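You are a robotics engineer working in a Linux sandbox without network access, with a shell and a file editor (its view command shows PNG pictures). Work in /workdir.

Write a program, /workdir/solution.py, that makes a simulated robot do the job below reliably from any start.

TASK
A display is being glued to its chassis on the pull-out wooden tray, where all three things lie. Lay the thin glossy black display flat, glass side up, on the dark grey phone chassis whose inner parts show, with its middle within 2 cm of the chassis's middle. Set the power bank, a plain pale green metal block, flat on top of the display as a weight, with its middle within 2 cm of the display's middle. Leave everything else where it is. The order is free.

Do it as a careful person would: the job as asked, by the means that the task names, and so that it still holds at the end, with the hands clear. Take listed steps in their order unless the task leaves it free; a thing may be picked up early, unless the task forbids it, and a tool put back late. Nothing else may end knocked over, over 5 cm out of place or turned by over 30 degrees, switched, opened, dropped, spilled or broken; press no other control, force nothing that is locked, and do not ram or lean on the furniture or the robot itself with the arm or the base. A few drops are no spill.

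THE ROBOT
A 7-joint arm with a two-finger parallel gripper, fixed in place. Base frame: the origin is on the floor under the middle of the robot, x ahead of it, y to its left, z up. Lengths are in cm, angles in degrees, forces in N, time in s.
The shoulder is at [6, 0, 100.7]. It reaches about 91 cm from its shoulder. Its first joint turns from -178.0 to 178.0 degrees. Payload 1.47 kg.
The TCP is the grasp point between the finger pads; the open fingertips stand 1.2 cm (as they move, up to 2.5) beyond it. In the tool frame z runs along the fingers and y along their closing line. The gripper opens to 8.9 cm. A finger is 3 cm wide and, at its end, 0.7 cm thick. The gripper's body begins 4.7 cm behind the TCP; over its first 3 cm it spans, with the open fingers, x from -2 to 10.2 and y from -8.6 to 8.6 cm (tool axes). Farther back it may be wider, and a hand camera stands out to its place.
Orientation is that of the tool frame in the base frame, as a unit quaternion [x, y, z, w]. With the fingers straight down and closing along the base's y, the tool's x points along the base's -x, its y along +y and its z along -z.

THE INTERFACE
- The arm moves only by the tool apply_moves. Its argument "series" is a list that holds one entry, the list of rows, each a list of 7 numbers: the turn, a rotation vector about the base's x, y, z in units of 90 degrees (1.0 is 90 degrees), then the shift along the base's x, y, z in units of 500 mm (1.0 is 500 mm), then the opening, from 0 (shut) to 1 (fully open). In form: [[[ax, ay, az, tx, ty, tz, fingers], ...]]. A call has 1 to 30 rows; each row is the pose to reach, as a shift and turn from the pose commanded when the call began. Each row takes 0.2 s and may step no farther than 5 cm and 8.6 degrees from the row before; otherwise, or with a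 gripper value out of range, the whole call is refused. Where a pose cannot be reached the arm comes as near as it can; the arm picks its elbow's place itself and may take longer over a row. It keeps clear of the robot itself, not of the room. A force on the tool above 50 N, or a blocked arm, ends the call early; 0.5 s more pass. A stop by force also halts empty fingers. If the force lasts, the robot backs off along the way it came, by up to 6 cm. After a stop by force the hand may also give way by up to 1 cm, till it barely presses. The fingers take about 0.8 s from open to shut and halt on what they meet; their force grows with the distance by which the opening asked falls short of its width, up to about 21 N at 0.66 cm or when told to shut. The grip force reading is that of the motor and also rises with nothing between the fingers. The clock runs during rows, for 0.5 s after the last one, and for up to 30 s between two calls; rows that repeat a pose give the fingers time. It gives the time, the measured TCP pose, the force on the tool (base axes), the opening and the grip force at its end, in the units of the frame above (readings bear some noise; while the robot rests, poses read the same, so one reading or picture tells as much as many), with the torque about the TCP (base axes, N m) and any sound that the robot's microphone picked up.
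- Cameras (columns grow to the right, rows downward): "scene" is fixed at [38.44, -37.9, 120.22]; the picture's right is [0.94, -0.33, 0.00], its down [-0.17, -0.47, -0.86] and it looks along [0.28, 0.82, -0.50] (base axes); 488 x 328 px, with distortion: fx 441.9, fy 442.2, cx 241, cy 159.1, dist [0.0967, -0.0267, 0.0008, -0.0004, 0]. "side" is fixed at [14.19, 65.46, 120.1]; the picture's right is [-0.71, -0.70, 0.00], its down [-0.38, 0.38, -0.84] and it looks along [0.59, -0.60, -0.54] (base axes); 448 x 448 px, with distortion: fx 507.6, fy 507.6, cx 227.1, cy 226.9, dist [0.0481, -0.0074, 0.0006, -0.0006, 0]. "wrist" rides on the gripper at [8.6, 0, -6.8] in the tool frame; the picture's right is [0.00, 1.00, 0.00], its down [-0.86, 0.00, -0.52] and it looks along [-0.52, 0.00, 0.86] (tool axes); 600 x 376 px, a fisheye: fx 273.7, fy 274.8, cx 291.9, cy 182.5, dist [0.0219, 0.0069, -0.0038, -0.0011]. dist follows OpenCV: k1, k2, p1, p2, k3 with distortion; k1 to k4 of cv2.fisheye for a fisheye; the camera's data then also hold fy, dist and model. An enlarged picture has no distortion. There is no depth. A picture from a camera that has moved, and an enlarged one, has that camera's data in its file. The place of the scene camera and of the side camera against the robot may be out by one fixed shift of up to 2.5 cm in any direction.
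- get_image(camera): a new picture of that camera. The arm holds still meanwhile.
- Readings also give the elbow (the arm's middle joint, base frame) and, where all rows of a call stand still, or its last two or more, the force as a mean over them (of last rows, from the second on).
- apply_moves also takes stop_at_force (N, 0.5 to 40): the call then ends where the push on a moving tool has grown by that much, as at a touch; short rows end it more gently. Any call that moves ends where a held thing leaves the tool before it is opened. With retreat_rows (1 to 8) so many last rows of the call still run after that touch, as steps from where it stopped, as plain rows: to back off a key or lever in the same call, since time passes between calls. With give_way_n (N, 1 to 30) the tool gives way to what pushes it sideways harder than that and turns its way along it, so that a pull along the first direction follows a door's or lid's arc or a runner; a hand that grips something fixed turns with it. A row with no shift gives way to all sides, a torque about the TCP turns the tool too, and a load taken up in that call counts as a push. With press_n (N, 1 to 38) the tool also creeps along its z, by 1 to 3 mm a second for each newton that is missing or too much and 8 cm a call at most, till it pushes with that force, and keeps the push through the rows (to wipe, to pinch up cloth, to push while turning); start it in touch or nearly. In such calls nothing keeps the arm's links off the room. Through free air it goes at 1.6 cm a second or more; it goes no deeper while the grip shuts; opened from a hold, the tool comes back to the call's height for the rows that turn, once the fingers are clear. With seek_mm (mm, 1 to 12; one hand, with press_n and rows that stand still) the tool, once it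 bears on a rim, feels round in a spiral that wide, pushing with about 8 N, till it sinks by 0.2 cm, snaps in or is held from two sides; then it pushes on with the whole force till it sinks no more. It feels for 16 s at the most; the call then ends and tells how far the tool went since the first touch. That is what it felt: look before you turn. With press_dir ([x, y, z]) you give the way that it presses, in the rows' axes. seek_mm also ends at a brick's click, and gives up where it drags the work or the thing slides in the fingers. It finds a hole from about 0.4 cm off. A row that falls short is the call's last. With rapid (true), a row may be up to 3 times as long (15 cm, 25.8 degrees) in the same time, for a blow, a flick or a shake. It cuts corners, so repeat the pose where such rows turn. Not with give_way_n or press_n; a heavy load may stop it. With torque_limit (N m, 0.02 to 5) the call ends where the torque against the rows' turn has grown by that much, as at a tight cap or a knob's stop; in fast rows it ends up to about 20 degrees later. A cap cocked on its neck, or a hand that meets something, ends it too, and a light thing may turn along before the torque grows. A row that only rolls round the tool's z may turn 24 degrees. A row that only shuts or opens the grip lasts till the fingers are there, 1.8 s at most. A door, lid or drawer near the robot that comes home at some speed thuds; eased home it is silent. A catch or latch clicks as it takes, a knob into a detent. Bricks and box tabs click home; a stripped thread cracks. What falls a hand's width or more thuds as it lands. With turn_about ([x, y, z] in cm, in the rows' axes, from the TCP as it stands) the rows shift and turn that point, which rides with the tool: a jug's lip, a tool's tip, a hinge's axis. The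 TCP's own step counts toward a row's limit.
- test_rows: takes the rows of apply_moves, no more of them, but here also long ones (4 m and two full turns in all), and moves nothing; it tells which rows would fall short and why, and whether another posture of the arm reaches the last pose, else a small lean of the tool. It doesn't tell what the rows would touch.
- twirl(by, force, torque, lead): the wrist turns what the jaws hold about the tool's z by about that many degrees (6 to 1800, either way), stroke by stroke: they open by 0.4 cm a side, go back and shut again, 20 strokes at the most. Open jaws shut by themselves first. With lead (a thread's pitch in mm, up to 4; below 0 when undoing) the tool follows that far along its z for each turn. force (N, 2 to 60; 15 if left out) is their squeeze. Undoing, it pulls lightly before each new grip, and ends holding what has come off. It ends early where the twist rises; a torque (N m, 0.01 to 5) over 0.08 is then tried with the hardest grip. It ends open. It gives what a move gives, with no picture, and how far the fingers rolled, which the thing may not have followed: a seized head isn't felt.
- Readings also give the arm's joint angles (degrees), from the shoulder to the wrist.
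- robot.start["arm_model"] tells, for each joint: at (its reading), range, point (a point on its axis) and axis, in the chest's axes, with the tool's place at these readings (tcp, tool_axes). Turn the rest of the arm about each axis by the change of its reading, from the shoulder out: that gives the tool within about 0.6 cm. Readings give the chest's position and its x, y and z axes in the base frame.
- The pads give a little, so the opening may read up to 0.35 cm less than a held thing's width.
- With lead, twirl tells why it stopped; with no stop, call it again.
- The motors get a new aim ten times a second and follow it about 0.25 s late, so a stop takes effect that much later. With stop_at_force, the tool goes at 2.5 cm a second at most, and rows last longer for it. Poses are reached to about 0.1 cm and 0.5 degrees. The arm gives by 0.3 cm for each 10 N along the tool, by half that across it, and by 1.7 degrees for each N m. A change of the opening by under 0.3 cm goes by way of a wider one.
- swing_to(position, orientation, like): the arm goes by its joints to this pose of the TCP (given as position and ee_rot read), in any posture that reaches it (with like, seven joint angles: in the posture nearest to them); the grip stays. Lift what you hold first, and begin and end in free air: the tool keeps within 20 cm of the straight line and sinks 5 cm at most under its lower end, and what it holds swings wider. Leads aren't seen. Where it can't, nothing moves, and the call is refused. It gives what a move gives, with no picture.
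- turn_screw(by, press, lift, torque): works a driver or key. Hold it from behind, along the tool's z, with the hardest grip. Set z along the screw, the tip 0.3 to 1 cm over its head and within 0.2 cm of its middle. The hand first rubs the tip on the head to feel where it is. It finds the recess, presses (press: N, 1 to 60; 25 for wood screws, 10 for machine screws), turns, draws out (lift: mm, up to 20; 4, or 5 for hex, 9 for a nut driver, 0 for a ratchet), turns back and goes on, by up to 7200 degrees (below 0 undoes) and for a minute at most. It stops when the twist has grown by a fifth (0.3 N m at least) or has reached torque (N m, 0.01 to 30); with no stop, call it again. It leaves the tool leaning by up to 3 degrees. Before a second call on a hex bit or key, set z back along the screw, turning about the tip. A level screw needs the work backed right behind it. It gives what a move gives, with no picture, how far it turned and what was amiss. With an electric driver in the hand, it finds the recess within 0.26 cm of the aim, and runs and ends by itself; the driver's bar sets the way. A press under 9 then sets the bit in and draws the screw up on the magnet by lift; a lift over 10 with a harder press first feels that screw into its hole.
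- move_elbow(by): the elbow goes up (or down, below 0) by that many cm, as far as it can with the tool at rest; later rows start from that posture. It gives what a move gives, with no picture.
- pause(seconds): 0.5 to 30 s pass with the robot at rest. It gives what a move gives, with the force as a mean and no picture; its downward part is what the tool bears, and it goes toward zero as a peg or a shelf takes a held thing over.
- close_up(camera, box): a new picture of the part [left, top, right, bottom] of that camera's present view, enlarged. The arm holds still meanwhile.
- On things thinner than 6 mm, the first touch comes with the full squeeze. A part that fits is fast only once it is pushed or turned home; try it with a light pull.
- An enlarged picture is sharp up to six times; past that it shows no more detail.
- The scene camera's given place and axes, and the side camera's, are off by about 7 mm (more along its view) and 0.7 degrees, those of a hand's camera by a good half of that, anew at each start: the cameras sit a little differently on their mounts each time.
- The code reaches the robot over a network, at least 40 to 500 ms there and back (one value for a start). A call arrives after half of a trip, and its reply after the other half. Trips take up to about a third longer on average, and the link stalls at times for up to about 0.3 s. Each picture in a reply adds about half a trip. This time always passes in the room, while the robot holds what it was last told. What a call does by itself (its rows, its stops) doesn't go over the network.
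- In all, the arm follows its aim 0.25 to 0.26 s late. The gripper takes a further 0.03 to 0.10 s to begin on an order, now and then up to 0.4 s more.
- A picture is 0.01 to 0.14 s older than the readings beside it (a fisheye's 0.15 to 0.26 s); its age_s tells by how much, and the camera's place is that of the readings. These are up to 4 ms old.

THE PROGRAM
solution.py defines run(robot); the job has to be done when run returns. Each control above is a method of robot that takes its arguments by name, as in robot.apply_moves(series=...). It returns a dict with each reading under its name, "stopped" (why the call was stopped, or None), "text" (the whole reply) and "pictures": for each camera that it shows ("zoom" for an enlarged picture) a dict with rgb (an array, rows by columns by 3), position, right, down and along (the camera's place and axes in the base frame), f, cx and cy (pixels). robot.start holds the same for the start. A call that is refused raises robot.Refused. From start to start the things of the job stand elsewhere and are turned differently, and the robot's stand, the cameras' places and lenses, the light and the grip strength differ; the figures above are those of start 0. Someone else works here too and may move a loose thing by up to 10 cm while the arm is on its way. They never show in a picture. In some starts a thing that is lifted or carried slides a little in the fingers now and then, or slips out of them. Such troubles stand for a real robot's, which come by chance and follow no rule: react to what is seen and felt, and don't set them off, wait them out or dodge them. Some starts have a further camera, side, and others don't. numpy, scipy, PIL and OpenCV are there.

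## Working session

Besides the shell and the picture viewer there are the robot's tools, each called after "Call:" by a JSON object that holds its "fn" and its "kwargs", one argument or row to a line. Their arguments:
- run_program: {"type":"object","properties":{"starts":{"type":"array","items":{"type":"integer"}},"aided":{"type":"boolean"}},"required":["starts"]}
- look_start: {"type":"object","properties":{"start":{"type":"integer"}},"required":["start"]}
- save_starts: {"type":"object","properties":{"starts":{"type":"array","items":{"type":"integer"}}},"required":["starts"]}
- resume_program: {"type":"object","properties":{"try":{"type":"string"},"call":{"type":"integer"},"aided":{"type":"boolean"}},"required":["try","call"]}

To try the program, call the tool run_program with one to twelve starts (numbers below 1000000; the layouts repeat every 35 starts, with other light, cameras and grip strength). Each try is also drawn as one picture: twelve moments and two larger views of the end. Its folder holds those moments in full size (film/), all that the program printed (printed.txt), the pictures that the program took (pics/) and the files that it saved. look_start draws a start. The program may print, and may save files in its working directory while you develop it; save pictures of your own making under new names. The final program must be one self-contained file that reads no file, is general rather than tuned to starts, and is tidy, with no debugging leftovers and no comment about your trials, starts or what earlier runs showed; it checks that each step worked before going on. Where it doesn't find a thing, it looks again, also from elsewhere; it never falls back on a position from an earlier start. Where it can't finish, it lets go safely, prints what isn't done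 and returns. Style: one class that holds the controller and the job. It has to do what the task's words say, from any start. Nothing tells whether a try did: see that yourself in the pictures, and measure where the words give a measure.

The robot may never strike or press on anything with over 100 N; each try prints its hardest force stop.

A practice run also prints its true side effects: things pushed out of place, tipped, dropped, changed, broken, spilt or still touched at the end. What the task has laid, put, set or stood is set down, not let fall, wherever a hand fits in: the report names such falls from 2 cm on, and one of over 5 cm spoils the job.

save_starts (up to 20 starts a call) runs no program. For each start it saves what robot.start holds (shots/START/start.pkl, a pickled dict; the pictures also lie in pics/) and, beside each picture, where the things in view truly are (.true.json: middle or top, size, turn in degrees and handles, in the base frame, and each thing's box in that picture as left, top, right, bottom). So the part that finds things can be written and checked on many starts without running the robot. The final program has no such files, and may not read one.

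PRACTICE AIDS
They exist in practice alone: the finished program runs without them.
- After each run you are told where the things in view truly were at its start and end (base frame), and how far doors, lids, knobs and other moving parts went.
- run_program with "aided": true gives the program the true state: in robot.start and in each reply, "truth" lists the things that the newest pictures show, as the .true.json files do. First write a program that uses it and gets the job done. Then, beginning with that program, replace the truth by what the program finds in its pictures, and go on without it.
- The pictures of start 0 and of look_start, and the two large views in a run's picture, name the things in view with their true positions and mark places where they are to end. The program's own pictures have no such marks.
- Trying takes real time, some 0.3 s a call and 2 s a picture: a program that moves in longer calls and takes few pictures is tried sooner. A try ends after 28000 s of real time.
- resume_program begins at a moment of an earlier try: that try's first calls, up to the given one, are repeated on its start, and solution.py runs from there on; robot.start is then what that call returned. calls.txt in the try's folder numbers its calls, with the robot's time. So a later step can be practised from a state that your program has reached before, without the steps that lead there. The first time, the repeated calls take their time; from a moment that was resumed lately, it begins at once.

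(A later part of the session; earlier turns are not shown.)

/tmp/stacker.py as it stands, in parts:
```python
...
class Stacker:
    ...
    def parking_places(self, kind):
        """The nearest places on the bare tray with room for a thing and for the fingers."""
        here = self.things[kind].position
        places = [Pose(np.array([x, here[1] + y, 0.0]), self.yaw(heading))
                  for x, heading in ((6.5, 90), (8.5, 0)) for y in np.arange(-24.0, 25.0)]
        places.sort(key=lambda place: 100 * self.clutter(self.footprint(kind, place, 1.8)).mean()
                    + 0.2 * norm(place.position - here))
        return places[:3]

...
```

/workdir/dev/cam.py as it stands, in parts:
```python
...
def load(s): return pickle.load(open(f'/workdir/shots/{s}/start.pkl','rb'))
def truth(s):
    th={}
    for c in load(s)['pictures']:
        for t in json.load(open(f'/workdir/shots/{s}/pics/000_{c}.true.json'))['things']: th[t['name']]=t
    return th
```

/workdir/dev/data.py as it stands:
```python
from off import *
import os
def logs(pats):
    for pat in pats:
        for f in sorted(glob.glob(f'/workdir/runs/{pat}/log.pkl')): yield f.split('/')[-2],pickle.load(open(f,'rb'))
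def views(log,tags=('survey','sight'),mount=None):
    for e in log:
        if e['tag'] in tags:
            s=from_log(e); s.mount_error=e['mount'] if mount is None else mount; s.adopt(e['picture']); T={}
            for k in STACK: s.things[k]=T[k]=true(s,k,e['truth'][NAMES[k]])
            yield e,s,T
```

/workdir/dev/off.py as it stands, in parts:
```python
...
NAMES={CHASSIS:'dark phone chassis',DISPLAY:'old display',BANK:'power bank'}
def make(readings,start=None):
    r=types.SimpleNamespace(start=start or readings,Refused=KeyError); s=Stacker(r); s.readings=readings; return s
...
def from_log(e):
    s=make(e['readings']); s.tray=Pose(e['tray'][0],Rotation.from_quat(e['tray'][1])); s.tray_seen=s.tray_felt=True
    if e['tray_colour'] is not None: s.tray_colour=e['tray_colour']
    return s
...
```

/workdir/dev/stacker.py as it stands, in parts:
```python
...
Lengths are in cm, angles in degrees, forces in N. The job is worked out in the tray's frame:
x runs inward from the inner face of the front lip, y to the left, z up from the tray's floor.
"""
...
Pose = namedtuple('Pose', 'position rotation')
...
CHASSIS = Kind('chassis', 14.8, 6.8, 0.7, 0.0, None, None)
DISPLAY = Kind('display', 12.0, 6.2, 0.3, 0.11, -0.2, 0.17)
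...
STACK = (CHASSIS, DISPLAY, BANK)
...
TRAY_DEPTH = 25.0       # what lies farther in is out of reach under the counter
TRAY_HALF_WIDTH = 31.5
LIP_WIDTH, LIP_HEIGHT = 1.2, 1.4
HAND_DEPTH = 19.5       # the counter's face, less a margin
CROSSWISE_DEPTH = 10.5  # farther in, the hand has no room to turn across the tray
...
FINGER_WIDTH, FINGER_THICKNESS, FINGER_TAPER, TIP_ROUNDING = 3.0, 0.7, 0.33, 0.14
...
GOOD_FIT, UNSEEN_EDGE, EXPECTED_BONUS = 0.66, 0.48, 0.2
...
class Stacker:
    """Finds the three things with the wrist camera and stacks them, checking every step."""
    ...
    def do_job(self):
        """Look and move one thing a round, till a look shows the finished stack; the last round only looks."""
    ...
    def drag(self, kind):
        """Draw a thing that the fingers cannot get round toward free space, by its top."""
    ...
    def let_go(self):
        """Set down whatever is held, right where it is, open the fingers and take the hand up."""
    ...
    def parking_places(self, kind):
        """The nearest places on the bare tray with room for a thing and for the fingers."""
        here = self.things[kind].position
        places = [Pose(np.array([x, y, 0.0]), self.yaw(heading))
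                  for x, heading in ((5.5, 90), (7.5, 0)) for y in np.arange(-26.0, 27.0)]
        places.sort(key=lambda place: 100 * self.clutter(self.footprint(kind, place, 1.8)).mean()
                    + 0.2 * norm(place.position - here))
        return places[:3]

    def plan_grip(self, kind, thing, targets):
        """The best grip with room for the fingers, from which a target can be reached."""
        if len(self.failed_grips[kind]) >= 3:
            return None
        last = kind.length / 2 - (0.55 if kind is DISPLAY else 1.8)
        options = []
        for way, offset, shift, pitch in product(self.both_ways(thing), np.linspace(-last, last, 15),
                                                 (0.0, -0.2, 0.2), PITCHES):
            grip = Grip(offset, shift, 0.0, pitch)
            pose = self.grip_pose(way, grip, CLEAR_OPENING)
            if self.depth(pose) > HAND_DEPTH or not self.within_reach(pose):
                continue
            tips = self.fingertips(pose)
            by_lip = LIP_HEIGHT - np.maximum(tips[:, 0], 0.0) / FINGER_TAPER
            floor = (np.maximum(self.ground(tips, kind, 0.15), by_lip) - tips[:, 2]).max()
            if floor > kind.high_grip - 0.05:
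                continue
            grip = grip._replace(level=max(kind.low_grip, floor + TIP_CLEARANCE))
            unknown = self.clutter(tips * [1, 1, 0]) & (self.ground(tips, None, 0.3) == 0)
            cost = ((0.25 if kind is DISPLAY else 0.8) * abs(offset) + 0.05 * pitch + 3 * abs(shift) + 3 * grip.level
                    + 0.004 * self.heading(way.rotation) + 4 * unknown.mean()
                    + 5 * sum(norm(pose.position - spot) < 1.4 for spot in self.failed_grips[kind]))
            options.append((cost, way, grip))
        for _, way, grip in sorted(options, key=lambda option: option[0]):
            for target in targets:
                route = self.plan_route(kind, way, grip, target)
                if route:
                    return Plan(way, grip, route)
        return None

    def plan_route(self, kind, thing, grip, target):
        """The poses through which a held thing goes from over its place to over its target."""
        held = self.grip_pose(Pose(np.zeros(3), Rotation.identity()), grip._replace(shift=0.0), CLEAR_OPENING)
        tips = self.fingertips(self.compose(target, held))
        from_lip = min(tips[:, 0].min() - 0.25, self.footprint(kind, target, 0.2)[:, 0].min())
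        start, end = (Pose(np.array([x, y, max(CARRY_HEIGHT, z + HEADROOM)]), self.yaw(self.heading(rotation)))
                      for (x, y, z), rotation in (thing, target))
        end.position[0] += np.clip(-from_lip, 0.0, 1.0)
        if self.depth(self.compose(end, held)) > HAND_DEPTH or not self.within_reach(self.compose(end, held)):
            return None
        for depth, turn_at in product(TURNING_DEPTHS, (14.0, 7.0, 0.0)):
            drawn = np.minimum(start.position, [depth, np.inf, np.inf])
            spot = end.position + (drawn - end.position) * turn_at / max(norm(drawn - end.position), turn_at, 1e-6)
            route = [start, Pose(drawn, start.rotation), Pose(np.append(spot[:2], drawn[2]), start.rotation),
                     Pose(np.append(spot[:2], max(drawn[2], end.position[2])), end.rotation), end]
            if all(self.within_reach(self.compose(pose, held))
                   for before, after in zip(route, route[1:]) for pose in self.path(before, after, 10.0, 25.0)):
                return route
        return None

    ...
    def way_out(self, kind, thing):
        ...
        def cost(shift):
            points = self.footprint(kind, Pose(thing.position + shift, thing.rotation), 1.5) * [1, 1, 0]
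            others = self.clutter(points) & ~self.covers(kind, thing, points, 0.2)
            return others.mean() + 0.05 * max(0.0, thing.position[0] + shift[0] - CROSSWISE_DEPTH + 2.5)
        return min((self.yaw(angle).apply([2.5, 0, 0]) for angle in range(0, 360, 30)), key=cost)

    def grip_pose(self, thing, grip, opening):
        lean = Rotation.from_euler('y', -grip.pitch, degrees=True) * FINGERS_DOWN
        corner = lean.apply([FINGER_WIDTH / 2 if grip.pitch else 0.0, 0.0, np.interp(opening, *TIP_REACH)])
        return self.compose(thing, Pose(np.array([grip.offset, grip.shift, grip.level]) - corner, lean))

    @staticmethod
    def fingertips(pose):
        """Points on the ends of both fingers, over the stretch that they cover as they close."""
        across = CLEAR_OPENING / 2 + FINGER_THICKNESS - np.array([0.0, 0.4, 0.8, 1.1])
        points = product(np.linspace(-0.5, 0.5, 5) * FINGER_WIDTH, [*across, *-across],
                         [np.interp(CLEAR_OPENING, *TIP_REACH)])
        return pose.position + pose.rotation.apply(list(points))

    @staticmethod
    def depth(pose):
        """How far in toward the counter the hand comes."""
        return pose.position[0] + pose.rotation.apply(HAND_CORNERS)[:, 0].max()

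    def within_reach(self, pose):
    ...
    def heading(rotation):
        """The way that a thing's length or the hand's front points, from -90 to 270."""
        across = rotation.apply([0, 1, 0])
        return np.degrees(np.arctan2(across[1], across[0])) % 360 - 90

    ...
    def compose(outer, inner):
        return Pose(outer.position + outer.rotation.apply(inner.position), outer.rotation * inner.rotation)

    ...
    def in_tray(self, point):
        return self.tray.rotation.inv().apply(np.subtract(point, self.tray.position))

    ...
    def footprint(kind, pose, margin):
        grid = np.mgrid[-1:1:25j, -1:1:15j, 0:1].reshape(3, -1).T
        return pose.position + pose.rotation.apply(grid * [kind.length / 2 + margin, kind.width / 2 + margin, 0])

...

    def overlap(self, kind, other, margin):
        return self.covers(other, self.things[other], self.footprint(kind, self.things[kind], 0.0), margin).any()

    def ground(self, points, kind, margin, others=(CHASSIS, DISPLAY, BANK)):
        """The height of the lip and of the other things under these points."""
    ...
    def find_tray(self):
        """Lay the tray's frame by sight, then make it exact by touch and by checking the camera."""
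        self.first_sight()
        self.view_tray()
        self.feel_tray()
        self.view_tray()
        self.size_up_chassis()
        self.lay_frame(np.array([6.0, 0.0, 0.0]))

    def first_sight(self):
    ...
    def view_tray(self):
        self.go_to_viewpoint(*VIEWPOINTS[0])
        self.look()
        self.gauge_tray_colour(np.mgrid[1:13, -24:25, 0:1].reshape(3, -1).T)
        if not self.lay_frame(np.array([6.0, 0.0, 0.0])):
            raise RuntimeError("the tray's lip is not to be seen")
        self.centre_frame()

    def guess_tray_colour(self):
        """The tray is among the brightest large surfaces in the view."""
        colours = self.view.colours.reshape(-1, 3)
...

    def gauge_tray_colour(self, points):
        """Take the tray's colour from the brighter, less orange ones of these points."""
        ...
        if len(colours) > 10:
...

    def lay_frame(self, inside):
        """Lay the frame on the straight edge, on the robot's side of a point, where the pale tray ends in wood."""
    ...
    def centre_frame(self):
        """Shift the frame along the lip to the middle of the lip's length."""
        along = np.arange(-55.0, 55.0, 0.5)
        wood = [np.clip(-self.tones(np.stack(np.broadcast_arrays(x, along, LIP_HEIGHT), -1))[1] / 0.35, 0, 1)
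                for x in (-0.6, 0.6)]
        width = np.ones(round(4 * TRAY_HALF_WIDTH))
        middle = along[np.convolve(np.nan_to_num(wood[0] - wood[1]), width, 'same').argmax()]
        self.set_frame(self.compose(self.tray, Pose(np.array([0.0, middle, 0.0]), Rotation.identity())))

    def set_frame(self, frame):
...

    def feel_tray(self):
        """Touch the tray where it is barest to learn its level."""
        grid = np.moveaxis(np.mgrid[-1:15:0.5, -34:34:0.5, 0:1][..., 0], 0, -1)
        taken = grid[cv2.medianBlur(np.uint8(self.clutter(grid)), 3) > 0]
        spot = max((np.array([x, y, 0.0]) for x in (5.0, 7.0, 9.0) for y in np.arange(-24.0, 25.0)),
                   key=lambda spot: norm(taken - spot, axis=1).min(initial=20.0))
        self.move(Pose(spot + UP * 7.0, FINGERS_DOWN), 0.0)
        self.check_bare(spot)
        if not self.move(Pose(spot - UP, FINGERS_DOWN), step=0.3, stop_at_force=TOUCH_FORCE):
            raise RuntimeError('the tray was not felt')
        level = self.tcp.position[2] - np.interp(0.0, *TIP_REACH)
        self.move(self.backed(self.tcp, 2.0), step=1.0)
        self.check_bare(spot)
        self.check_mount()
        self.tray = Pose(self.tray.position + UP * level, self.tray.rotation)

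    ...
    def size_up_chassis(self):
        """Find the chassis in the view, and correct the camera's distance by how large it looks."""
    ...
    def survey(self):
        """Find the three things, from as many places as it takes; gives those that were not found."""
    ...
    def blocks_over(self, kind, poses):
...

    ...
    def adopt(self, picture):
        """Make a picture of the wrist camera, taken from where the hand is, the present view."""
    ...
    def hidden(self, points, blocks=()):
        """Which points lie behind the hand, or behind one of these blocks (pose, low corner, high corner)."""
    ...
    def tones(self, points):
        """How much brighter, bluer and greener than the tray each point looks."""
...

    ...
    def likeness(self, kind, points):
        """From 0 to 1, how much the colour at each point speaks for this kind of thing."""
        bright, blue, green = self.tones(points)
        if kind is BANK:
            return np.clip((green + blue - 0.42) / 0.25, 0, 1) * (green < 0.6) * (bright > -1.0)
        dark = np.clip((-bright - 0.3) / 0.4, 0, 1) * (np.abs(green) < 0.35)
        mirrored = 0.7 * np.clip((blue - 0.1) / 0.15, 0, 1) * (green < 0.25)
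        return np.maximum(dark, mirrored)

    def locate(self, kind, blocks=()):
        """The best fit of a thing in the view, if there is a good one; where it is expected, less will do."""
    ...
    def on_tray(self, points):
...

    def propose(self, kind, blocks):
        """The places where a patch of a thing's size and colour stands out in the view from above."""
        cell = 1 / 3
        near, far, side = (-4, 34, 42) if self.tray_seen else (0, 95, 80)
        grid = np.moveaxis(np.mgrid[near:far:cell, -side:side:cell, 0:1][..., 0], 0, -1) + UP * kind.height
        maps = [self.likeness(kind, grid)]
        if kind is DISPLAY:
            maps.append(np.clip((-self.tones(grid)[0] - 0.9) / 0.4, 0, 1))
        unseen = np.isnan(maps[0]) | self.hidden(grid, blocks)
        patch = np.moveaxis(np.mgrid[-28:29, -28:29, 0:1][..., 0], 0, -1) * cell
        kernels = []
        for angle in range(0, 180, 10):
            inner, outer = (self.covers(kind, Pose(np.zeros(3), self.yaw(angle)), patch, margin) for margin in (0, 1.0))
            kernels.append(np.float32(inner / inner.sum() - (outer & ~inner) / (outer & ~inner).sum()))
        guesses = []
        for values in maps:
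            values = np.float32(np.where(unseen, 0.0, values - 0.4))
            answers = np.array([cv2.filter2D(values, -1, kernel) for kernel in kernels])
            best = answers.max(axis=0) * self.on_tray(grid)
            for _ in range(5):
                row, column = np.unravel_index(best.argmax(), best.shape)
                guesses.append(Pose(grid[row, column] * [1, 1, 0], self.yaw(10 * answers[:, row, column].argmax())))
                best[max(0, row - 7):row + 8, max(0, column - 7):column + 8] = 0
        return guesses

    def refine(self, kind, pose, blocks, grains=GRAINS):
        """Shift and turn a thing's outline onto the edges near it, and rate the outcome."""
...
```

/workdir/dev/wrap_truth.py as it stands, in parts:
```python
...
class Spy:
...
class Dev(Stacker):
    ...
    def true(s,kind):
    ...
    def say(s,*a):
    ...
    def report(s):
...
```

View /workdir/dev/v.png

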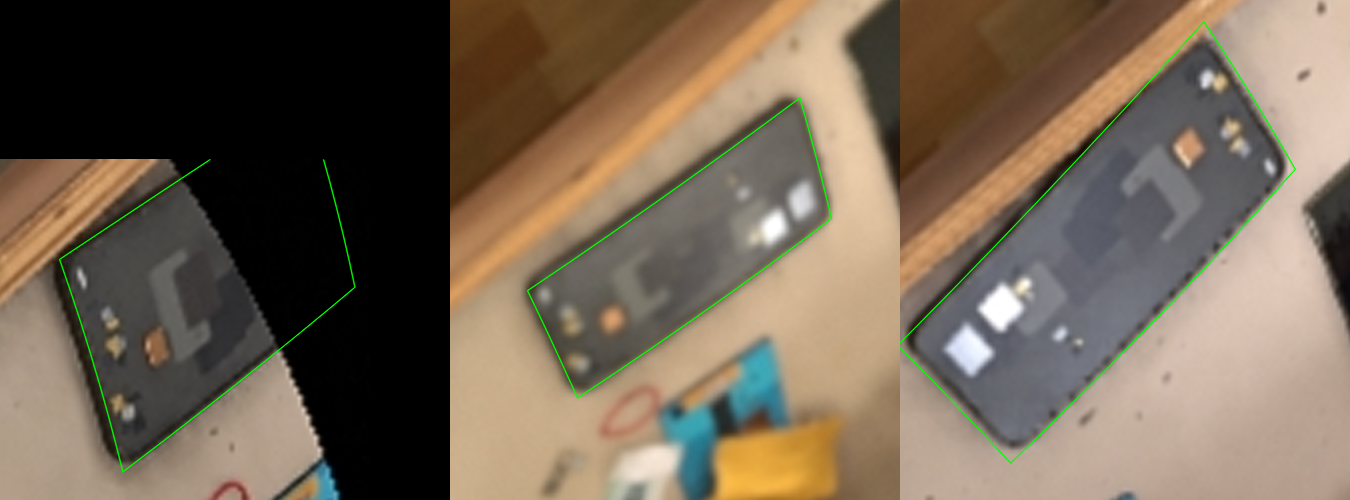

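```bash
cd /workdir/dev && cat t_scores.py; echo ------; cat t_false.py; echo -----; cat t_view.py
```

```text
from data import *
from multiprocessing import Pool
def one(a):
    name,log=a; out=[]
    for e,s,T in views(log,tags=('survey','sight','chassis_stays')):
        for k in STACK:
            if e['tag']=='chassis_stays' and k is not CHASSIS: continue
            if e['tag']=='chassis_stays':
                held=DISPLAY if e['truth'][NAMES[DISPLAY]]['centre'][2]>68.3 else BANK
                t=e['truth'][NAMES[held]]; blocks=[s.block(held,Pose(s.in_tray(t['centre'])-UP*held.height/2,T[held].rotation),0.4)]
            else: blocks=s.blocks_over(k,T)
            fe=s.refine(k,T[k],blocks); fits=[s.refine(k,g,blocks) for g in s.propose(k,blocks)]
            d=lambda f: norm((f.pose.position-T[k].position)[:2])
            tr=[f for f in fits if d(f)<0.8]; fa=[f for f in fits if d(f)>=0.8 and s.on_tray(f.pose.position)]
            bf=max(fa,key=lambda f:f.score,default=None)
            cover='covered' if any(s.overlap(k,o,-0.5) for o in STACK[STACK.index(k)+1:]) else ''
            on='on' if T[k].position[2]>0.1 else ''
            out.append(dict(name=name,t=e['readings']['time_s'],tag=e['tag'],kind=k.name,state=on+cover,exp=fe.score,vis=fe.visible,err=d(fe),prop=max([f.score for f in tr],default=0),false=bf.score if bf else 0,fd=d(bf) if bf else 0,fpos=bf.pose.position.round(1) if bf else None,dist=norm((s.tcp.position-T[k].position)[:2])))
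    return out
if __name__=='__main__':
    R=sum(Pool().map(one,list(logs(sys.argv[1:]))),[])
    pickle.dump(R,open('scores.pkl','wb'))
    import collections
    G=collections.defaultdict(list)
    for r in R:
        if r['tag']=='sight' and r['dist']>7: continue
        G[r['tag'],r['kind'],r['state']].append(r)
    for k in sorted(G):
        g=G[k]; f=lambda n:np.array([r[n] for r in g]); w=max(g,key=lambda r:r['false'])
        print(k,len(g),'exp %.2f..%.2f'%(f('exp').min(),np.median(f('exp'))),'vis %.2f'%f('vis').min(),'err<%.2f'%f('err').max(),'prop %.2f..%.2f'%(f('prop').min(),np.median(f('prop'))),'false<%.2f'%f('false').max(),w['name'],w['t'],w['fpos'],round(w['fd'],1),'margin %.2f'%(f('exp')-f('false')).min())
------
from off import *
R=[]
for k in [*range(20),*range(70,90),*range(105,125)]:
    st=cam.load(k); th=cam.truth(k); s=make(st); s.adopt(st['pictures']['wrist'])
    c=np.array(th[NAMES[CHASSIS]]['centre'])
    fits=[s.refine(CHASSIS,g,[]) for g in s.propose(CHASSIS,[])]
    fa=[f for f in fits if norm((f.pose.position-c)[:2])>4]
    if fa: f=max(fa,key=lambda f:f.score); R.append((round(f.score,2),k,s.yaw(-45).apply(f.pose.position-c).round()[:2].tolist()))
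print(sorted(R)[::-1][:10])
-----
# usage: t_view.py out.png run:time ...  -> crops round the chassis with truth (green) and fits (red/blue/yellow)
from data import *
tiles=[]
for a in sys.argv[2:]:
    r,t=a.split(':'); log=pickle.load(open(f'/workdir/runs/{r}/log.pkl','rb'))
    e=min(log,key=lambda e:abs(e['readings']['time_s']-float(t)))
    _,s,T=next(views([e],tags=(e['tag'],)))
    s.things={k:Pose(e['things'][k.name][0],Rotation.from_quat(e['things'][k.name][1])) for k in STACK if k.name in e['things']}
    S=2; im=cv2.resize(e['picture']['rgb'],None,fx=S,fy=S,interpolation=cv2.INTER_CUBIC); im=np.uint8(255*(im/255)**0.7); raw=im.copy()
    found={}; print(a,e['tag'],e['readings']['time_s'])
    if e['tag']=='chassis_stays':
        k=max((DISPLAY,BANK),key=lambda k:s.things[k].position[2]); b=[s.block(k,s.things[k],0.4)]
        f=s.refine(CHASSIS,s.things[CHASSIS],b); print('  held',k.name,'fit',round(f.score,2),round(f.visible,2),np.round(err(s,f.pose,T[CHASSIS]),2)); found={CHASSIS:f.pose,k:s.things[k]}
    else:
        o=s.locate
        def loc(k,b=()):
            f=o(k,b); print('  ',k.name,f and (round(f.score,2),round(f.visible,2),np.round(err(s,f.pose,T[k]),2))); return f
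        s.locate=loc; s.pick_out(found)
    for k,c in zip(STACK,((255,0,0),(255,255,0),(0,0,255))):
        if k in found: draw(s,im,k,found[k],c,S)
    if e['tag']=='survey':
        c=px(s,T[CHASSIS].position[None])[0]*S; x,y=int(np.clip(c[0]-150,0,900)),int(np.clip(c[1]-94,0,560)); 
        tiles.append(np.hstack([cv2.resize(i[y:y+188,x:x+300],(600,376),interpolation=cv2.INTER_CUBIC) for i in (raw,im)]))
    else: tiles.append(np.hstack([cv2.resize(i,(600,376),interpolation=cv2.INTER_AREA) for i in (raw,im)]))
cv2.imwrite(sys.argv[1],np.vstack(tiles)[...,::-1])
```

```bash
cd /workdir/dev && cat > t_like.py <<'EOF'
from data import *
from multiprocessing import Pool
import stacker
def variant(lo,span):
    def likeness(self, kind, points):
        bright, blue, green = self.tones(points)
        dark = np.clip((-bright - lo) / span, 0, 1) * (np.abs(green) < 0.35)
        mirrored = 0.7 * np.clip((blue - 0.1) / 0.15, 0, 1) * (green < 0.25)
        return np.maximum(dark, mirrored)
    Stacker.likeness=likeness
V=[(0.3,0.4),(0.2,0.3),(0.15,0.25)]
def first(k):
    st=cam.load(k); th=cam.truth(k); out=[]
    for v in V:
        variant(*v); s=make(st); s.adopt(st['pictures']['wrist']); s.guess_tray_colour(); c=np.array(th[NAMES[CHASSIS]]['centre']); tr=[0]; fa=[0]
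        for e in (0,1.2,-1.2):
            s.range_error=e; s.adopt(st['pictures']['wrist'])
            for g in s.propose(CHASSIS,[]):
                f=s.refine(CHASSIS,g,[]); (tr if norm((f.pose.position-c)[:2])<2.5 else fa).append(f.score)
        out.append((k,max(tr),max(fa)))
    return out
def later(a):
    name,log=a; out=[]
    for e,s,T in views(log,tags=('survey',)):
        row=[]; blocks=s.blocks_over(CHASSIS,T)
        for v in V:
            variant(*v); fits=[s.refine(CHASSIS,g,blocks) for g in s.propose(CHASSIS,blocks)]
            d=lambda f: norm((f.pose.position-T[CHASSIS].position)[:2])
            row.append((name+':'+str(e['readings']['time_s']),max([f.score for f in fits if d(f)<1.2],default=0),max([f.score for f in fits if d(f)>=1.2 and s.on_tray(f.pose.position)],default=0)))
        out.append(row)
    return out
def show(R):
    for i,v in enumerate(V):
        g=[r[i] for r in R]
        print(v,len(g),'missed',sum(x[1]<GOOD_FIT for x in g),'low',[(x[0],round(float(x[1]),2)) for x in sorted(g,key=lambda x:x[1])[:7]],'\n    false',[(x[0],round(float(x[2]),2),round(float(x[1]),2)) for x in sorted(g,key=lambda x:-x[2])[:5]])
if __name__=='__main__':
    if sys.argv[1]=='first': show(Pool().map(first,sorted(int(x) for x in os.listdir('/workdir/shots'))))
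    else: show(sum(Pool().map(later,list(logs(sys.argv[1:]))),[]))
EOF
time python t_like.py first
```

```text
(0.3, 0.4) 170 missed 5 low [(12, 0.0), (23, 0.0), (33, 0.0), (219, 0.0), (31, 0.6), (179, 0.68), (249, 0.69)] 
    false [(18, 0.7, 0.93), (158, 0.67, 0.94), (4, 0.66, 0.9), (250, 0.65, 0.88), (1, 0.65, 0.95)]
(0.2, 0.3) 170 missed 5 low [(12, 0.0), (23, 0.0), (87, 0.0), (106, 0.0), (151, 0.0), (179, 0.68), (249, 0.69)] 
    false [(18, 0.7, 0.93), (158, 0.67, 0.94), (1, 0.65, 0.95), (217, 0.64, 0.84), (146, 0.64, 0.89)]
(0.15, 0.25) 170 missed 11 low [(12, 0.0), (23, 0.0), (87, 0.0), (106, 0.0), (109, 0.0), (124, 0.0), (151, 0.0)] 
    false [(158, 0.67, 0.94), (1, 0.65, 0.95), (217, 0.64, 0.84), (146, 0.63, 0.89), (15, 0.63, 0.89)]
real	8m1.952s
user	14m16.221s
sys	0m33.460s
```

```bash
cd /workdir/dev && time python t_like.py '011_*' '012_*' '016_*' '02*'
```

```text
(0.3, 0.4) 176 missed 6 low [('011_start15:104.0', 0.0), ('011_start16:103.8', 0.0), ('016_start76:140.6', 0.0), ('016_start84:234.1', 0.0), ('023_start220:100.5', 0.0), ('028_start33:98.0', 0.65), ('023_start227:67.9', 0.67)] 
    false [('011_start12:98.8', 0.64, 0.8), ('016_start76:140.6', 0.63, 0.0), ('011_start15:104.0', 0.63, 0.0), ('011_start16:103.8', 0.62, 0.0), ('012_start44:248.0', 0.61, 0.77)]
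(0.2, 0.3) 176 missed 32 low [('011_start1:290.1', 0.0), ('011_start12:98.8', 0.0), ('011_start13:109.8', 0.0), ('011_start15:64.1', 0.0), ('011_start16:63.9', 0.0), ('011_start16:103.8', 0.0), ('011_start17:97.2', 0.0)] 
    false [('012_start52:107.7', 0.66, 0.0), ('023_start220:100.5', 0.65, 0.0), ('011_start12:98.8', 0.64, 0.0), ('023_start212:106.2', 0.64, 0.0), ('016_start76:140.6', 0.63, 0.0)]
(0.15, 0.25) 176 missed 60 low [('011_start1:259.7', 0.0), ('011_start1:290.1', 0.0), ('011_start1:325.5', 0.0), ('011_start10:61.3', 0.0), ('011_start12:98.8', 0.0), ('011_start13:67.7', 0.0), ('011_start13:109.8', 0.0)] 
    false [('012_start52:107.7', 0.66, 0.0), ('023_start220:100.5', 0.65, 0.0), ('023_start212:106.2', 0.64, 0.0), ('012_start52:66.4', 0.63, 0.0), ('023_start220:60.4', 0.61, 0.0)]
real	1m32.739s
user	2m48.099s
sys	0m3.987s
```

```bash
cd /workdir/dev && python - <<'EOF'
s=open('stacker.py').read()
def rep(a,b):
    global s
    assert s.count(a)==1,(s.count(a),a)
    s=s.replace(a,b)
rep("""TRAY_HALF_WIDTH = 31.5
LIP_WIDTH, LIP_HEIGHT = 1.2, 1.4
""","""TRAY_HALF_WIDTH = 31.4  # to the inner faces of the side rails
LIP_LENGTH, LIP_WIDTH, LIP_HEIGHT, RAIL_HEIGHT = 67.0, 1.2, 1.4, 0.8
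""")
rep("""x runs inward from the inner face of the front lip, y to the left, z up from the tray's floor.""",
"""x runs inward from the inner face of the front lip, y to the left from the middle, z up from the tray's floor.""")
rep("""            by_lip = LIP_HEIGHT - np.maximum(tips[:, 0], 0.0) / FINGER_TAPER
            floor = (np.maximum(self.ground(tips, kind, 0.15), by_lip) - tips[:, 2]).max()
""","""            by_rim = ([LIP_HEIGHT, RAIL_HEIGHT] - np.maximum(self.room(tips), 0.0) / FINGER_TAPER).max(axis=1)
            floor = (np.maximum(self.ground(tips, kind, 0.15), by_rim) - tips[:, 2]).max()
""")
rep("""        from_lip = min(tips[:, 0].min() - 0.25, self.footprint(kind, target, 0.2)[:, 0].min())
""","""        room = np.vstack([self.room(tips) - 0.25, self.room(self.footprint(kind, target, 0.2))]).min(axis=0)
""")
rep("""        end.position[0] += np.clip(-from_lip, 0.0, 1.0)
""","""        end.position[:2] += np.clip(-room, 0.0, 1.0) * [1, -np.sign(end.position[1])]
""")
rep("""            return others.mean() + 0.05 * max(0.0, thing.position[0] + shift[0] - CROSSWISE_DEPTH + 2.5)
""","""            return (others.mean() + 0.1 * np.maximum(0.0, 1.0 - self.room(points).min(axis=0)).sum()
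                    + 0.05 * max(0.0, thing.position[0] + shift[0] - CROSSWISE_DEPTH + 2.5))
""")
rep("""    def overlap(self, kind, other, margin):""","""    @staticmethod
    def room(points):
        \"\"\"How far each point is inside of the lip, and inside of the nearer side rail.\"\"\"
        return np.column_stack([points[:, 0], TRAY_HALF_WIDTH - np.abs(points[:, 1])])

    def overlap(self, kind, other, margin):""")
rep("""for y in np.arange(-26.0, 27.0)]""","""for y in np.arange(-24.0, 25.0)]""")
rep("""        \"\"\"Shift the frame along the lip to the middle of the lip's length.\"\"\"
        along = np.arange(-55.0, 55.0, 0.5)
        wood = [np.clip(-self.tones(np.stack(np.broadcast_arrays(x, along, LIP_HEIGHT), -1))[1] / 0.35, 0, 1)
                for x in (-0.6, 0.6)]
        width = np.ones(round(4 * TRAY_HALF_WIDTH))
        middle = along[np.convolve(np.nan_to_num(wood[0] - wood[1]), width, 'same').argmax()]
        self.set_frame(self.compose(self.tray, Pose(np.array([0.0, middle, 0.0]), Rotation.identity())))
""","""        \"\"\"Shift the frame to the tray's middle: roughly by the lip's length, then by the dark side rails.\"\"\"
        def tones(xs, ys, z):
            points = np.stack(np.meshgrid(xs, ys, z, indexing='ij'), -1)[:, :, 0]
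            return np.where(self.hidden(points), np.nan, self.tones(points))

        along = np.arange(-60.0, 60.0, 0.5)
        on_lip, behind = np.clip(-tones((-0.6, 0.6), along, LIP_HEIGHT)[1] / 0.35, 0, 1)
        rough = along[np.convolve(np.nan_to_num(on_lip - behind), np.ones(round(2 * LIP_LENGTH)), 'same').argmax()]
        middles, darkening = rough + np.arange(-5.0, 5.0, 0.1), 0.0
        for side in (-1, 1):
            inner, outer = (tones(np.arange(1.0, 17.0), middles + side * (TRAY_HALF_WIDTH + gap), 0.0)[0]
                            for gap in (-0.35, 0.35))
            darkening += np.nansum(np.clip(inner - outer, -0.8, 0.8), axis=0)
        middle = middles[darkening.argmax()]
        self.set_frame(self.compose(self.tray, Pose(np.array([0.0, middle, 0.0]), Rotation.identity())))
""")
rep("""        spot = max((np.array([x, y, 0.0]) for x in (5.0, 7.0, 9.0) for y in np.arange(-24.0, 25.0)),
""","""        spot = max((np.array([x, y, 0.0]) for x in (5.0, 7.0, 9.0) for y in np.arange(-20.0, 25.0)),
""")
rep("""        dark = np.clip((-bright - 0.3) / 0.4, 0, 1) * (np.abs(green) < 0.35)
""","""        shade = (-0.2, -0.5) if kind is CHASSIS else (-0.3, -0.7)    # a sheen makes the chassis look pale
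        dark = np.clip((bright - shade[0]) / (shade[1] - shade[0]), 0, 1) * (np.abs(green) < 0.35)
""")
rep("""        maps = [self.likeness(kind, grid)]
        if kind is DISPLAY:
""","""        maps = [self.likeness(kind, grid)]
        # A second map asks for a darker tone, so that a thing stands out from the shadows round it.
        if kind is CHASSIS:
            maps.append(self.likeness(DISPLAY, grid))
        elif kind is DISPLAY:
""")
open('stacker.py','w').write(s)
EOF
cat > t_centre.py <<'EOF'
from data import *
from multiprocessing import Pool
def one(a):
    name,log=a; out=[]
    t=[x['truth'].get('pull-out tray') for x in log if x['truth'].get('pull-out tray')]
    if not t: return out
    for i,e in enumerate(e for e in log if e['tag']=='view_tray'):
        s=from_log(e); s.mount_error=e['mount']; s.adopt(e['picture']); s.gauge_tray_colour(np.mgrid[1:13, -24:25, 0:1].reshape(3, -1).T)
        if not s.lay_frame(np.array([6.0,0,0])): print('no lip',name); continue
        y0=s.in_tray(t[0]['centre'])[1]; s.centre_frame(); out.append((i,name,y0,s.in_tray(t[0]['centre'])[1]))
    return out
if __name__=='__main__':
    R=sum(Pool().map(one,list(logs(sys.argv[1:]))),[])
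    for first in (True,False):
        g=sorted([r for r in R if (r[0]==0)==first],key=lambda r:-abs(r[3])); y=np.array([r[3] for r in g])
        print(len(g),y.mean().round(2),y.std().round(2),[(r[1],round(float(r[2]),1),round(float(r[3]),1)) for r in g[:8]])
EOF
python t_centre.py '01*' '02*'
```

```text
51 -0.1 0.41 [('023_start220', -3.3, -1.2), ('011_start19', -3.6, -1.0), ('010_start3', -3.6, -1.0), ('022_start85', -3.1, 0.7), ('016_start84', -3.3, -0.6), ('021_start219', -3.5, 0.6), ('011_start16', -2.3, -0.6), ('021_start156', -3.5, -0.6)]
56 -0.18 0.43 [('010_start2', -1.9, -1.3), ('023_start249', -1.8, 1.2), ('010_start3', -2.6, -1.0), ('011_start19', -2.1, -0.8), ('023_start221', -1.1, 0.8), ('021_start219', -3.0, 0.6), ('021_start156', -2.1, -0.6), ('011_start16', -2.3, -0.6)]
```

```bash
cd /workdir/dev && cat > t_centre2.py <<'EOF'
from data import *
from multiprocessing import Pool
def one(a):
    name,log=a
    t=[x['truth'].get('pull-out tray') for x in log if x['truth'].get('pull-out tray')]
    E=[e for e in log if e['tag']=='view_tray']
    if not t or len(E)<2: return []
    e=E[-1]; s=from_log(e); s.mount_error=e['mount']; s.adopt(e['picture']); s.gauge_tray_colour(np.mgrid[1:13, -24:25, 0:1].reshape(3, -1).T)
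    s.lay_frame(np.array([6.0,0,0])); s.centre_frame(); y0=s.in_tray(t[0]['centre'])[1]
    f=s.size_up_chassis(); s.lay_frame(np.array([6.0,0,0])); s.centre_frame(); y1=s.in_tray(t[0]['centre'])[1]
    f=s.locate(CHASSIS); ce=(true(s,CHASSIS,e['truth'][NAMES[CHASSIS]]).position-f.pose.position)[1] if f else np.nan
    return [(name,y0,y1,s.range_error,ce)]
if __name__=='__main__':
    R=sum(Pool().map(one,list(logs(sys.argv[1:]))),[])
    g=sorted(R,key=lambda r:-abs(r[2])); y=np.array([r[1:] for r in g])
    print(len(g),np.nanmean(y,0).round(2),np.nanstd(y,0).round(2),'rel. to chassis',np.nanstd(y[:,1]-y[:,3]).round(2)); print([(r[0],*np.round(r[1:],1).tolist()) for r in g[:8]])
EOF
time python t_centre2.py '01*' '02*'
```

```text
51 [-0.14 -0.08  0.12 -0.  ] [0.43 0.23 0.45 0.12] rel. to chassis 0.14
[('023_start249', 1.2, 0.7, 0.9, 0.3), ('023_start227', -0.5, -0.5, -0.3, -0.2), ('011_start6', -0.5, -0.5, -0.1, -0.1), ('023_start212', -0.4, -0.5, 0.3, -0.2), ('012_start44', -0.5, -0.5, 0.1, -0.2), ('022_start153', -0.4, -0.4, -0.2, -0.2), ('011_start10', -0.4, -0.4, -0.2, -0.1), ('023_start220', -0.4, -0.4, 0.1, -0.2)]
real	1m9.773s
user	2m2.209s
sys	0m5.801s
```

```bash
cd /workdir/dev && python - <<'EOF'
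s=open('stacker.py').read()
a="""        self.size_up_chassis()
        self.lay_frame(np.array([6.0, 0.0, 0.0]))
"""
assert s.count(a)==1
s=s.replace(a,a+"        self.centre_frame()\n")
open('stacker.py','w').write(s)
EOF
time python t_first.py "sorted(int(x) for x in __import__('os').listdir('/workdir/shots'))"
```

```text
k ok score head x bright blue green noise sharp
[[12.    0.    0.    0.   60.8  -0.06  0.02  0.    0.83  5.67  0.    0.  ]
 [23.    0.    0.    0.   48.3   0.04  0.11  0.07  0.64  6.74  0.    0.  ]]
[[  0.     1.     0.71  42.64   2.85  -0.65  -0.18  -0.09   0.57   3.03  -1.38   0.02]
 [  8.35   1.     0.77  44.47   4.39  -0.19  -0.08  -0.05   0.65   3.63  -1.02   0.11]
 [120.5    1.     0.9   45.12   5.29   0.    -0.    -0.01   0.77   5.47  -0.11   0.47]
 [255.65   1.     0.95  45.67   5.99   0.16   0.09   0.03   0.98   8.06   0.88   0.95]
 [264.     1.     0.97  47.1    6.73   0.3    0.13   0.06   1.22   8.99   1.4    1.4 ]]
2 [(153, 0.71), (220, 0.73), (251, 0.75), (179, 0.75), (193, 0.95), (158, 0.95), (263, 0.97)]
5 [(81, -0.65), (27, -0.32), (1, -0.23), (80, -0.22), (212, 0.23), (85, 0.27), (156, 0.3)]
6 [(64, -0.18), (5, -0.12), (123, -0.1), (179, -0.09), (193, 0.11), (21, 0.12), (62, 0.13)]
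8 [(216, 0.57), (68, 0.58), (85, 0.6), (252, 0.6), (64, 1.08), (151, 1.08), (27, 1.22)]
9 [(176, 3.03), (66, 3.24), (68, 3.3), (117, 3.31), (158, 8.5), (88, 8.54), (193, 8.99)]
10 [(84, -1.38), (28, -1.33), (258, -1.2), (73, -1.15), (154, 1.3), (219, 1.36), (252, 1.4)]
11 [(213, 0.02), (79, 0.02), (178, 0.04), (55, 0.07), (217, 1.16), (112, 1.21), (258, 1.4)]
real	3m27.994s
user	6m26.084s
sys	0m3.582s
```

```bash
cd /workdir/dev && time python t_scores.py '011_*' '012_*' '016_*' '02*' | grep chassis\'; time python t_replay.py '011_*,012_*,016_*,02*'
```

```text
('chassis_stays', 'chassis', 'covered') 86 exp 0.50..0.60 vis 0.00 err<0.90 prop 0.00..0.00 false<0.61 023_start252 65.4 [2.8 3.4 0. ] 0.9 margin -0.01
('sight', 'chassis', 'covered') 18 exp 0.55..0.59 vis 0.28 err<0.43 prop 0.00..0.27 false<0.57 011_start1 97.5 [ 5.4 -0.7  0. ] 2.1 margin 0.01
('survey', 'chassis', '') 55 exp 0.74..0.89 vis 0.99 err<0.41 prop 0.74..0.89 false<0.53 023_start112 26.8 [3.7 6.3 0. ] 2.1 margin 0.31
('survey', 'chassis', 'covered') 121 exp 0.67..0.81 vis 0.53 err<0.45 prop 0.00..0.81 false<0.66 012_start52 107.7 [3.5 0.7 0. ] 1.5 margin 0.11
Still running in the background as job /tmp/bash_jobs.1000/e5292c20b49e (pid 7298).
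real	9m19.079s
user	17m9.474s
sys	0m5.186s
```

```bash
cat /tmp/bash_jobs.1000/e5292c20b49e/stdout | tail -9 | cut -c1-220; cd /workdir/dev; awk 'length>120' stacker.py; cat stacker.py wrap_truth.py > ../solution.py
```

```text
('survey', 'chassis', 'covered') 121 exp 0.67..0.81 vis 0.53 err<0.45 prop 0.00..0.81 false<0.66 012_start52 107.7 [3.5 0.7 0. ] 1.5 margin 0.11
marg None
   ('chassis', '') 55 mean [-0.1  -0.01] sd [0.14 0.14] [('016_start84', 70.3, [-0.3, -0.2]), ('016_start84', 98.4, [-0.3, -0.2])]
   ('chassis', 'covered') 121 mean [-0.08  0.01] sd [0.14 0.13] [('011_start7', 184.4, [-0.4, -0.2]), ('016_start84', 234.1, [-0.4, -0.2])]
   ('display', '') 55 mean [-0.07 -0.03] sd [0.2  0.18] [('016_start84', 25.6, [-0.6, -0.3]), ('023_start249', 29.7, [0.1, -0.6])]
   ('display', 'on') 78 mean [0.08 0.02] sd [0.13 0.06] [('011_start7', 184.4, [0.4, 0.1]), ('012_start46', 70.9, [-0.4, 0.0])]
   ('display', 'oncovered') 43 mean [0.01 0.03] sd [0.2  0.08] [('011_start7', 221.4, [-0.5, 0.1]), ('022_start153', 110.4, [0.4, 0.1])]
   ('power bank', '') 132 mean [-0.06  0.12] sd [0.2  0.22] [('023_start212', 27.4, [0.1, 0.6]), ('023_start249', 73.9, [-0.3, -0.5])]
   ('power bank', 'on') 44 mean [0.09 0.02] sd [0.06 0.05] [('016_start84', 234.1, [0.3, -0.0]), ('023_start252', 125.4, [0.2, 0.2])]
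```

```bash
cd /workdir/dev && python - <<'EOF'
from off import *
for k in range(35):
    th=cam.truth(k); t=th['pull-out tray']['centre']; row=[]
    for kind in STACK:
        x=th.get(NAMES[kind])
        if not x: row.append(None); continue
        d=np.array(x['centre'])-t; row.append((round(float(d@cam.U+20.1),1),round(float(d@cam.V),1),int((x['yaw']+90-45+45)%180-45)))
    print(k,*row)
EOF
cat > stage_rail.py <<'EOF'

class Railed(Dev):
    staged=False
    def find_tray(s):
        Dev.find_tray(s)
        if s.staged: return
        s.staged=True
        for k in STACK:
            s.survey(); th=s.true(k); side=np.sign(th.position[1]); gap=s.room(s.footprint(k,th,0.0))[:,1].min()
            if gap>10: continue
            s.way_out=lambda kind,thing: np.array([0,side*(gap+0.1),0])
            try: s.drag(k)
            except RuntimeError as e: print('stage',e); s.let_go()
            del s.way_out
        s.survey()
        s.say('STAGED',[(k.name[:4],round(float(s.room(s.footprint(k,s.true(k),0.0))[:,1].min()),1),round(s.heading(s.true(k).rotation))) for k in STACK])
def run(robot):
    d=Railed(Spy(robot))
    try: d.do_job()
    finally: d.report()
EOF
cat stacker.py wrap_truth.py stage_rail.py > ../solution.py
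```

```text
0 (5.0, 6.6, 93) (19.5, 15.1, 0) (7.3, -28.1, 0)Traceback (most recent call last):
  File "<stdin>", line 3, in <module>
KeyError: 'pull-out tray'
```

```bash
cd /workdir/dev && python - <<'EOF'
from off import *
for k in range(35):
    th=cam.truth(k); st=cam.load(k); row=[]
    t=th.get('pull-out tray',{}).get('centre')
    if t is None: t=np.array(th['stickered sliding door']['centre'])+[63.1-72.1,43.0-36.0,0]
    for kind in STACK:
        x=th.get(NAMES[kind])
        if not x: row.append(None); continue
        d=np.array(x['centre'])-t; row.append((round(float(d@cam.U+20.1),1),round(float(d@cam.V),1),int((x['yaw']+90-45+45)%180-45)))
    print(k,*row)
EOF
```

```text
0 (5.0, 6.6, 93) (19.5, 15.1, 0) (7.3, -28.1, 0)
1 (5.1, 3.3, 90) (11.1, 15.1, 0) (5.3, -20.6, 0)
2 (5.1, 3.3, 90) (14.4, 19.1, 0) (8.6, -18.4, 0)
3 (5.0, 3.3, 90) (10.7, 21.6, 0) (8.1, -19.6, 0)
4 (5.1, 3.3, 90) (13.9, 25.2, 0) (8.1, -23.8, 0)
5 (5.1, 3.3, 90) (11.8, 19.1, 0) (9.1, -19.8, 0)
6 (5.0, 3.3, 90) (13.4, 26.7, 0) (8.9, -28.1, 0)
7 (3.7, 6.2, 91) (8.4, 19.0, 0) (6.9, -18.5, 0)
8 (5.0, 3.3, 90) (10.5, 15.8, 0) (9.0, -26.2, 0)
9 (5.1, 3.3, 90) (17.2, 16.1, 0) (7.9, -26.7, 0)
10 (5.1, 3.3, 90) (13.7, 15.6, 0) (7.2, -17.5, 0)
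11 (5.1, 3.3, 90) (6.3, 15.2, 0) (7.9, -26.1, 0)Traceback (most recent call last):
  File "<stdin>", line 5, in <module>
KeyError: 'stickered sliding door'
```

```bash
cd /workdir/dev && python - <<'EOF'
from off import *
for k in range(12,35):
    th=cam.truth(k); row=[]
    t=th.get('pull-out tray',{}).get('centre')
    if t is None and 'stickered sliding door' in th: t=np.array(th['stickered sliding door']['centre'])+[63.1-72.1,43.0-36.0,0]
    if t is None: continue
    for kind in STACK:
        x=th.get(NAMES[kind])
        if not x: row.append(None); continue
        d=np.array(x['centre'])-t; row.append((round(float(d@cam.U+20.1),1),round(float(d@cam.V),1),int((x['yaw']+90-45+45)%180-45)))
    print(k,*row)
EOF
```

```text
13 (5.1, 3.3, 90) (13.9, 18.5, 0) (8.2, -21.8, 0)
14 (5.1, 3.3, 90) (20.2, 15.2, 0) (8.9, -26.9, 0)
19 (5.0, 3.3, 90) (18.5, 14.5, 0) (9.6, -23.6, 0)
20 (5.1, 3.3, 90) (9.8, 20.2, 0) (8.4, -17.4, 0)
23 (4.8, 5.7, 83) (6.2, 23.7, 0) (6.1, -26.9, 0)
24 (5.1, 3.3, 90) (13.7, 21.8, 0) (8.6, -26.1, 0)
25 (5.1, 3.3, 90) (9.8, 25.4, 0) (7.1, -22.5, 0)
26 (5.1, 3.3, 90) (11.9, 17.0, 0) (6.0, -18.9, 0)
28 (5.1, 3.3, 90) (14.4, 20.2, 0) (9.8, -17.5, 0)
30 (5.1, 3.3, 90) (15.0, 16.3, 0) (5.6, -18.6, 0)
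31 (6.1, 8.1, 84) (9.1, 22.0, 0) (5.6, -22.1, 0)
33 (4.3, 13.6, 97) (14.8, 24.5, 0) (7.1, -26.2, 0)
```

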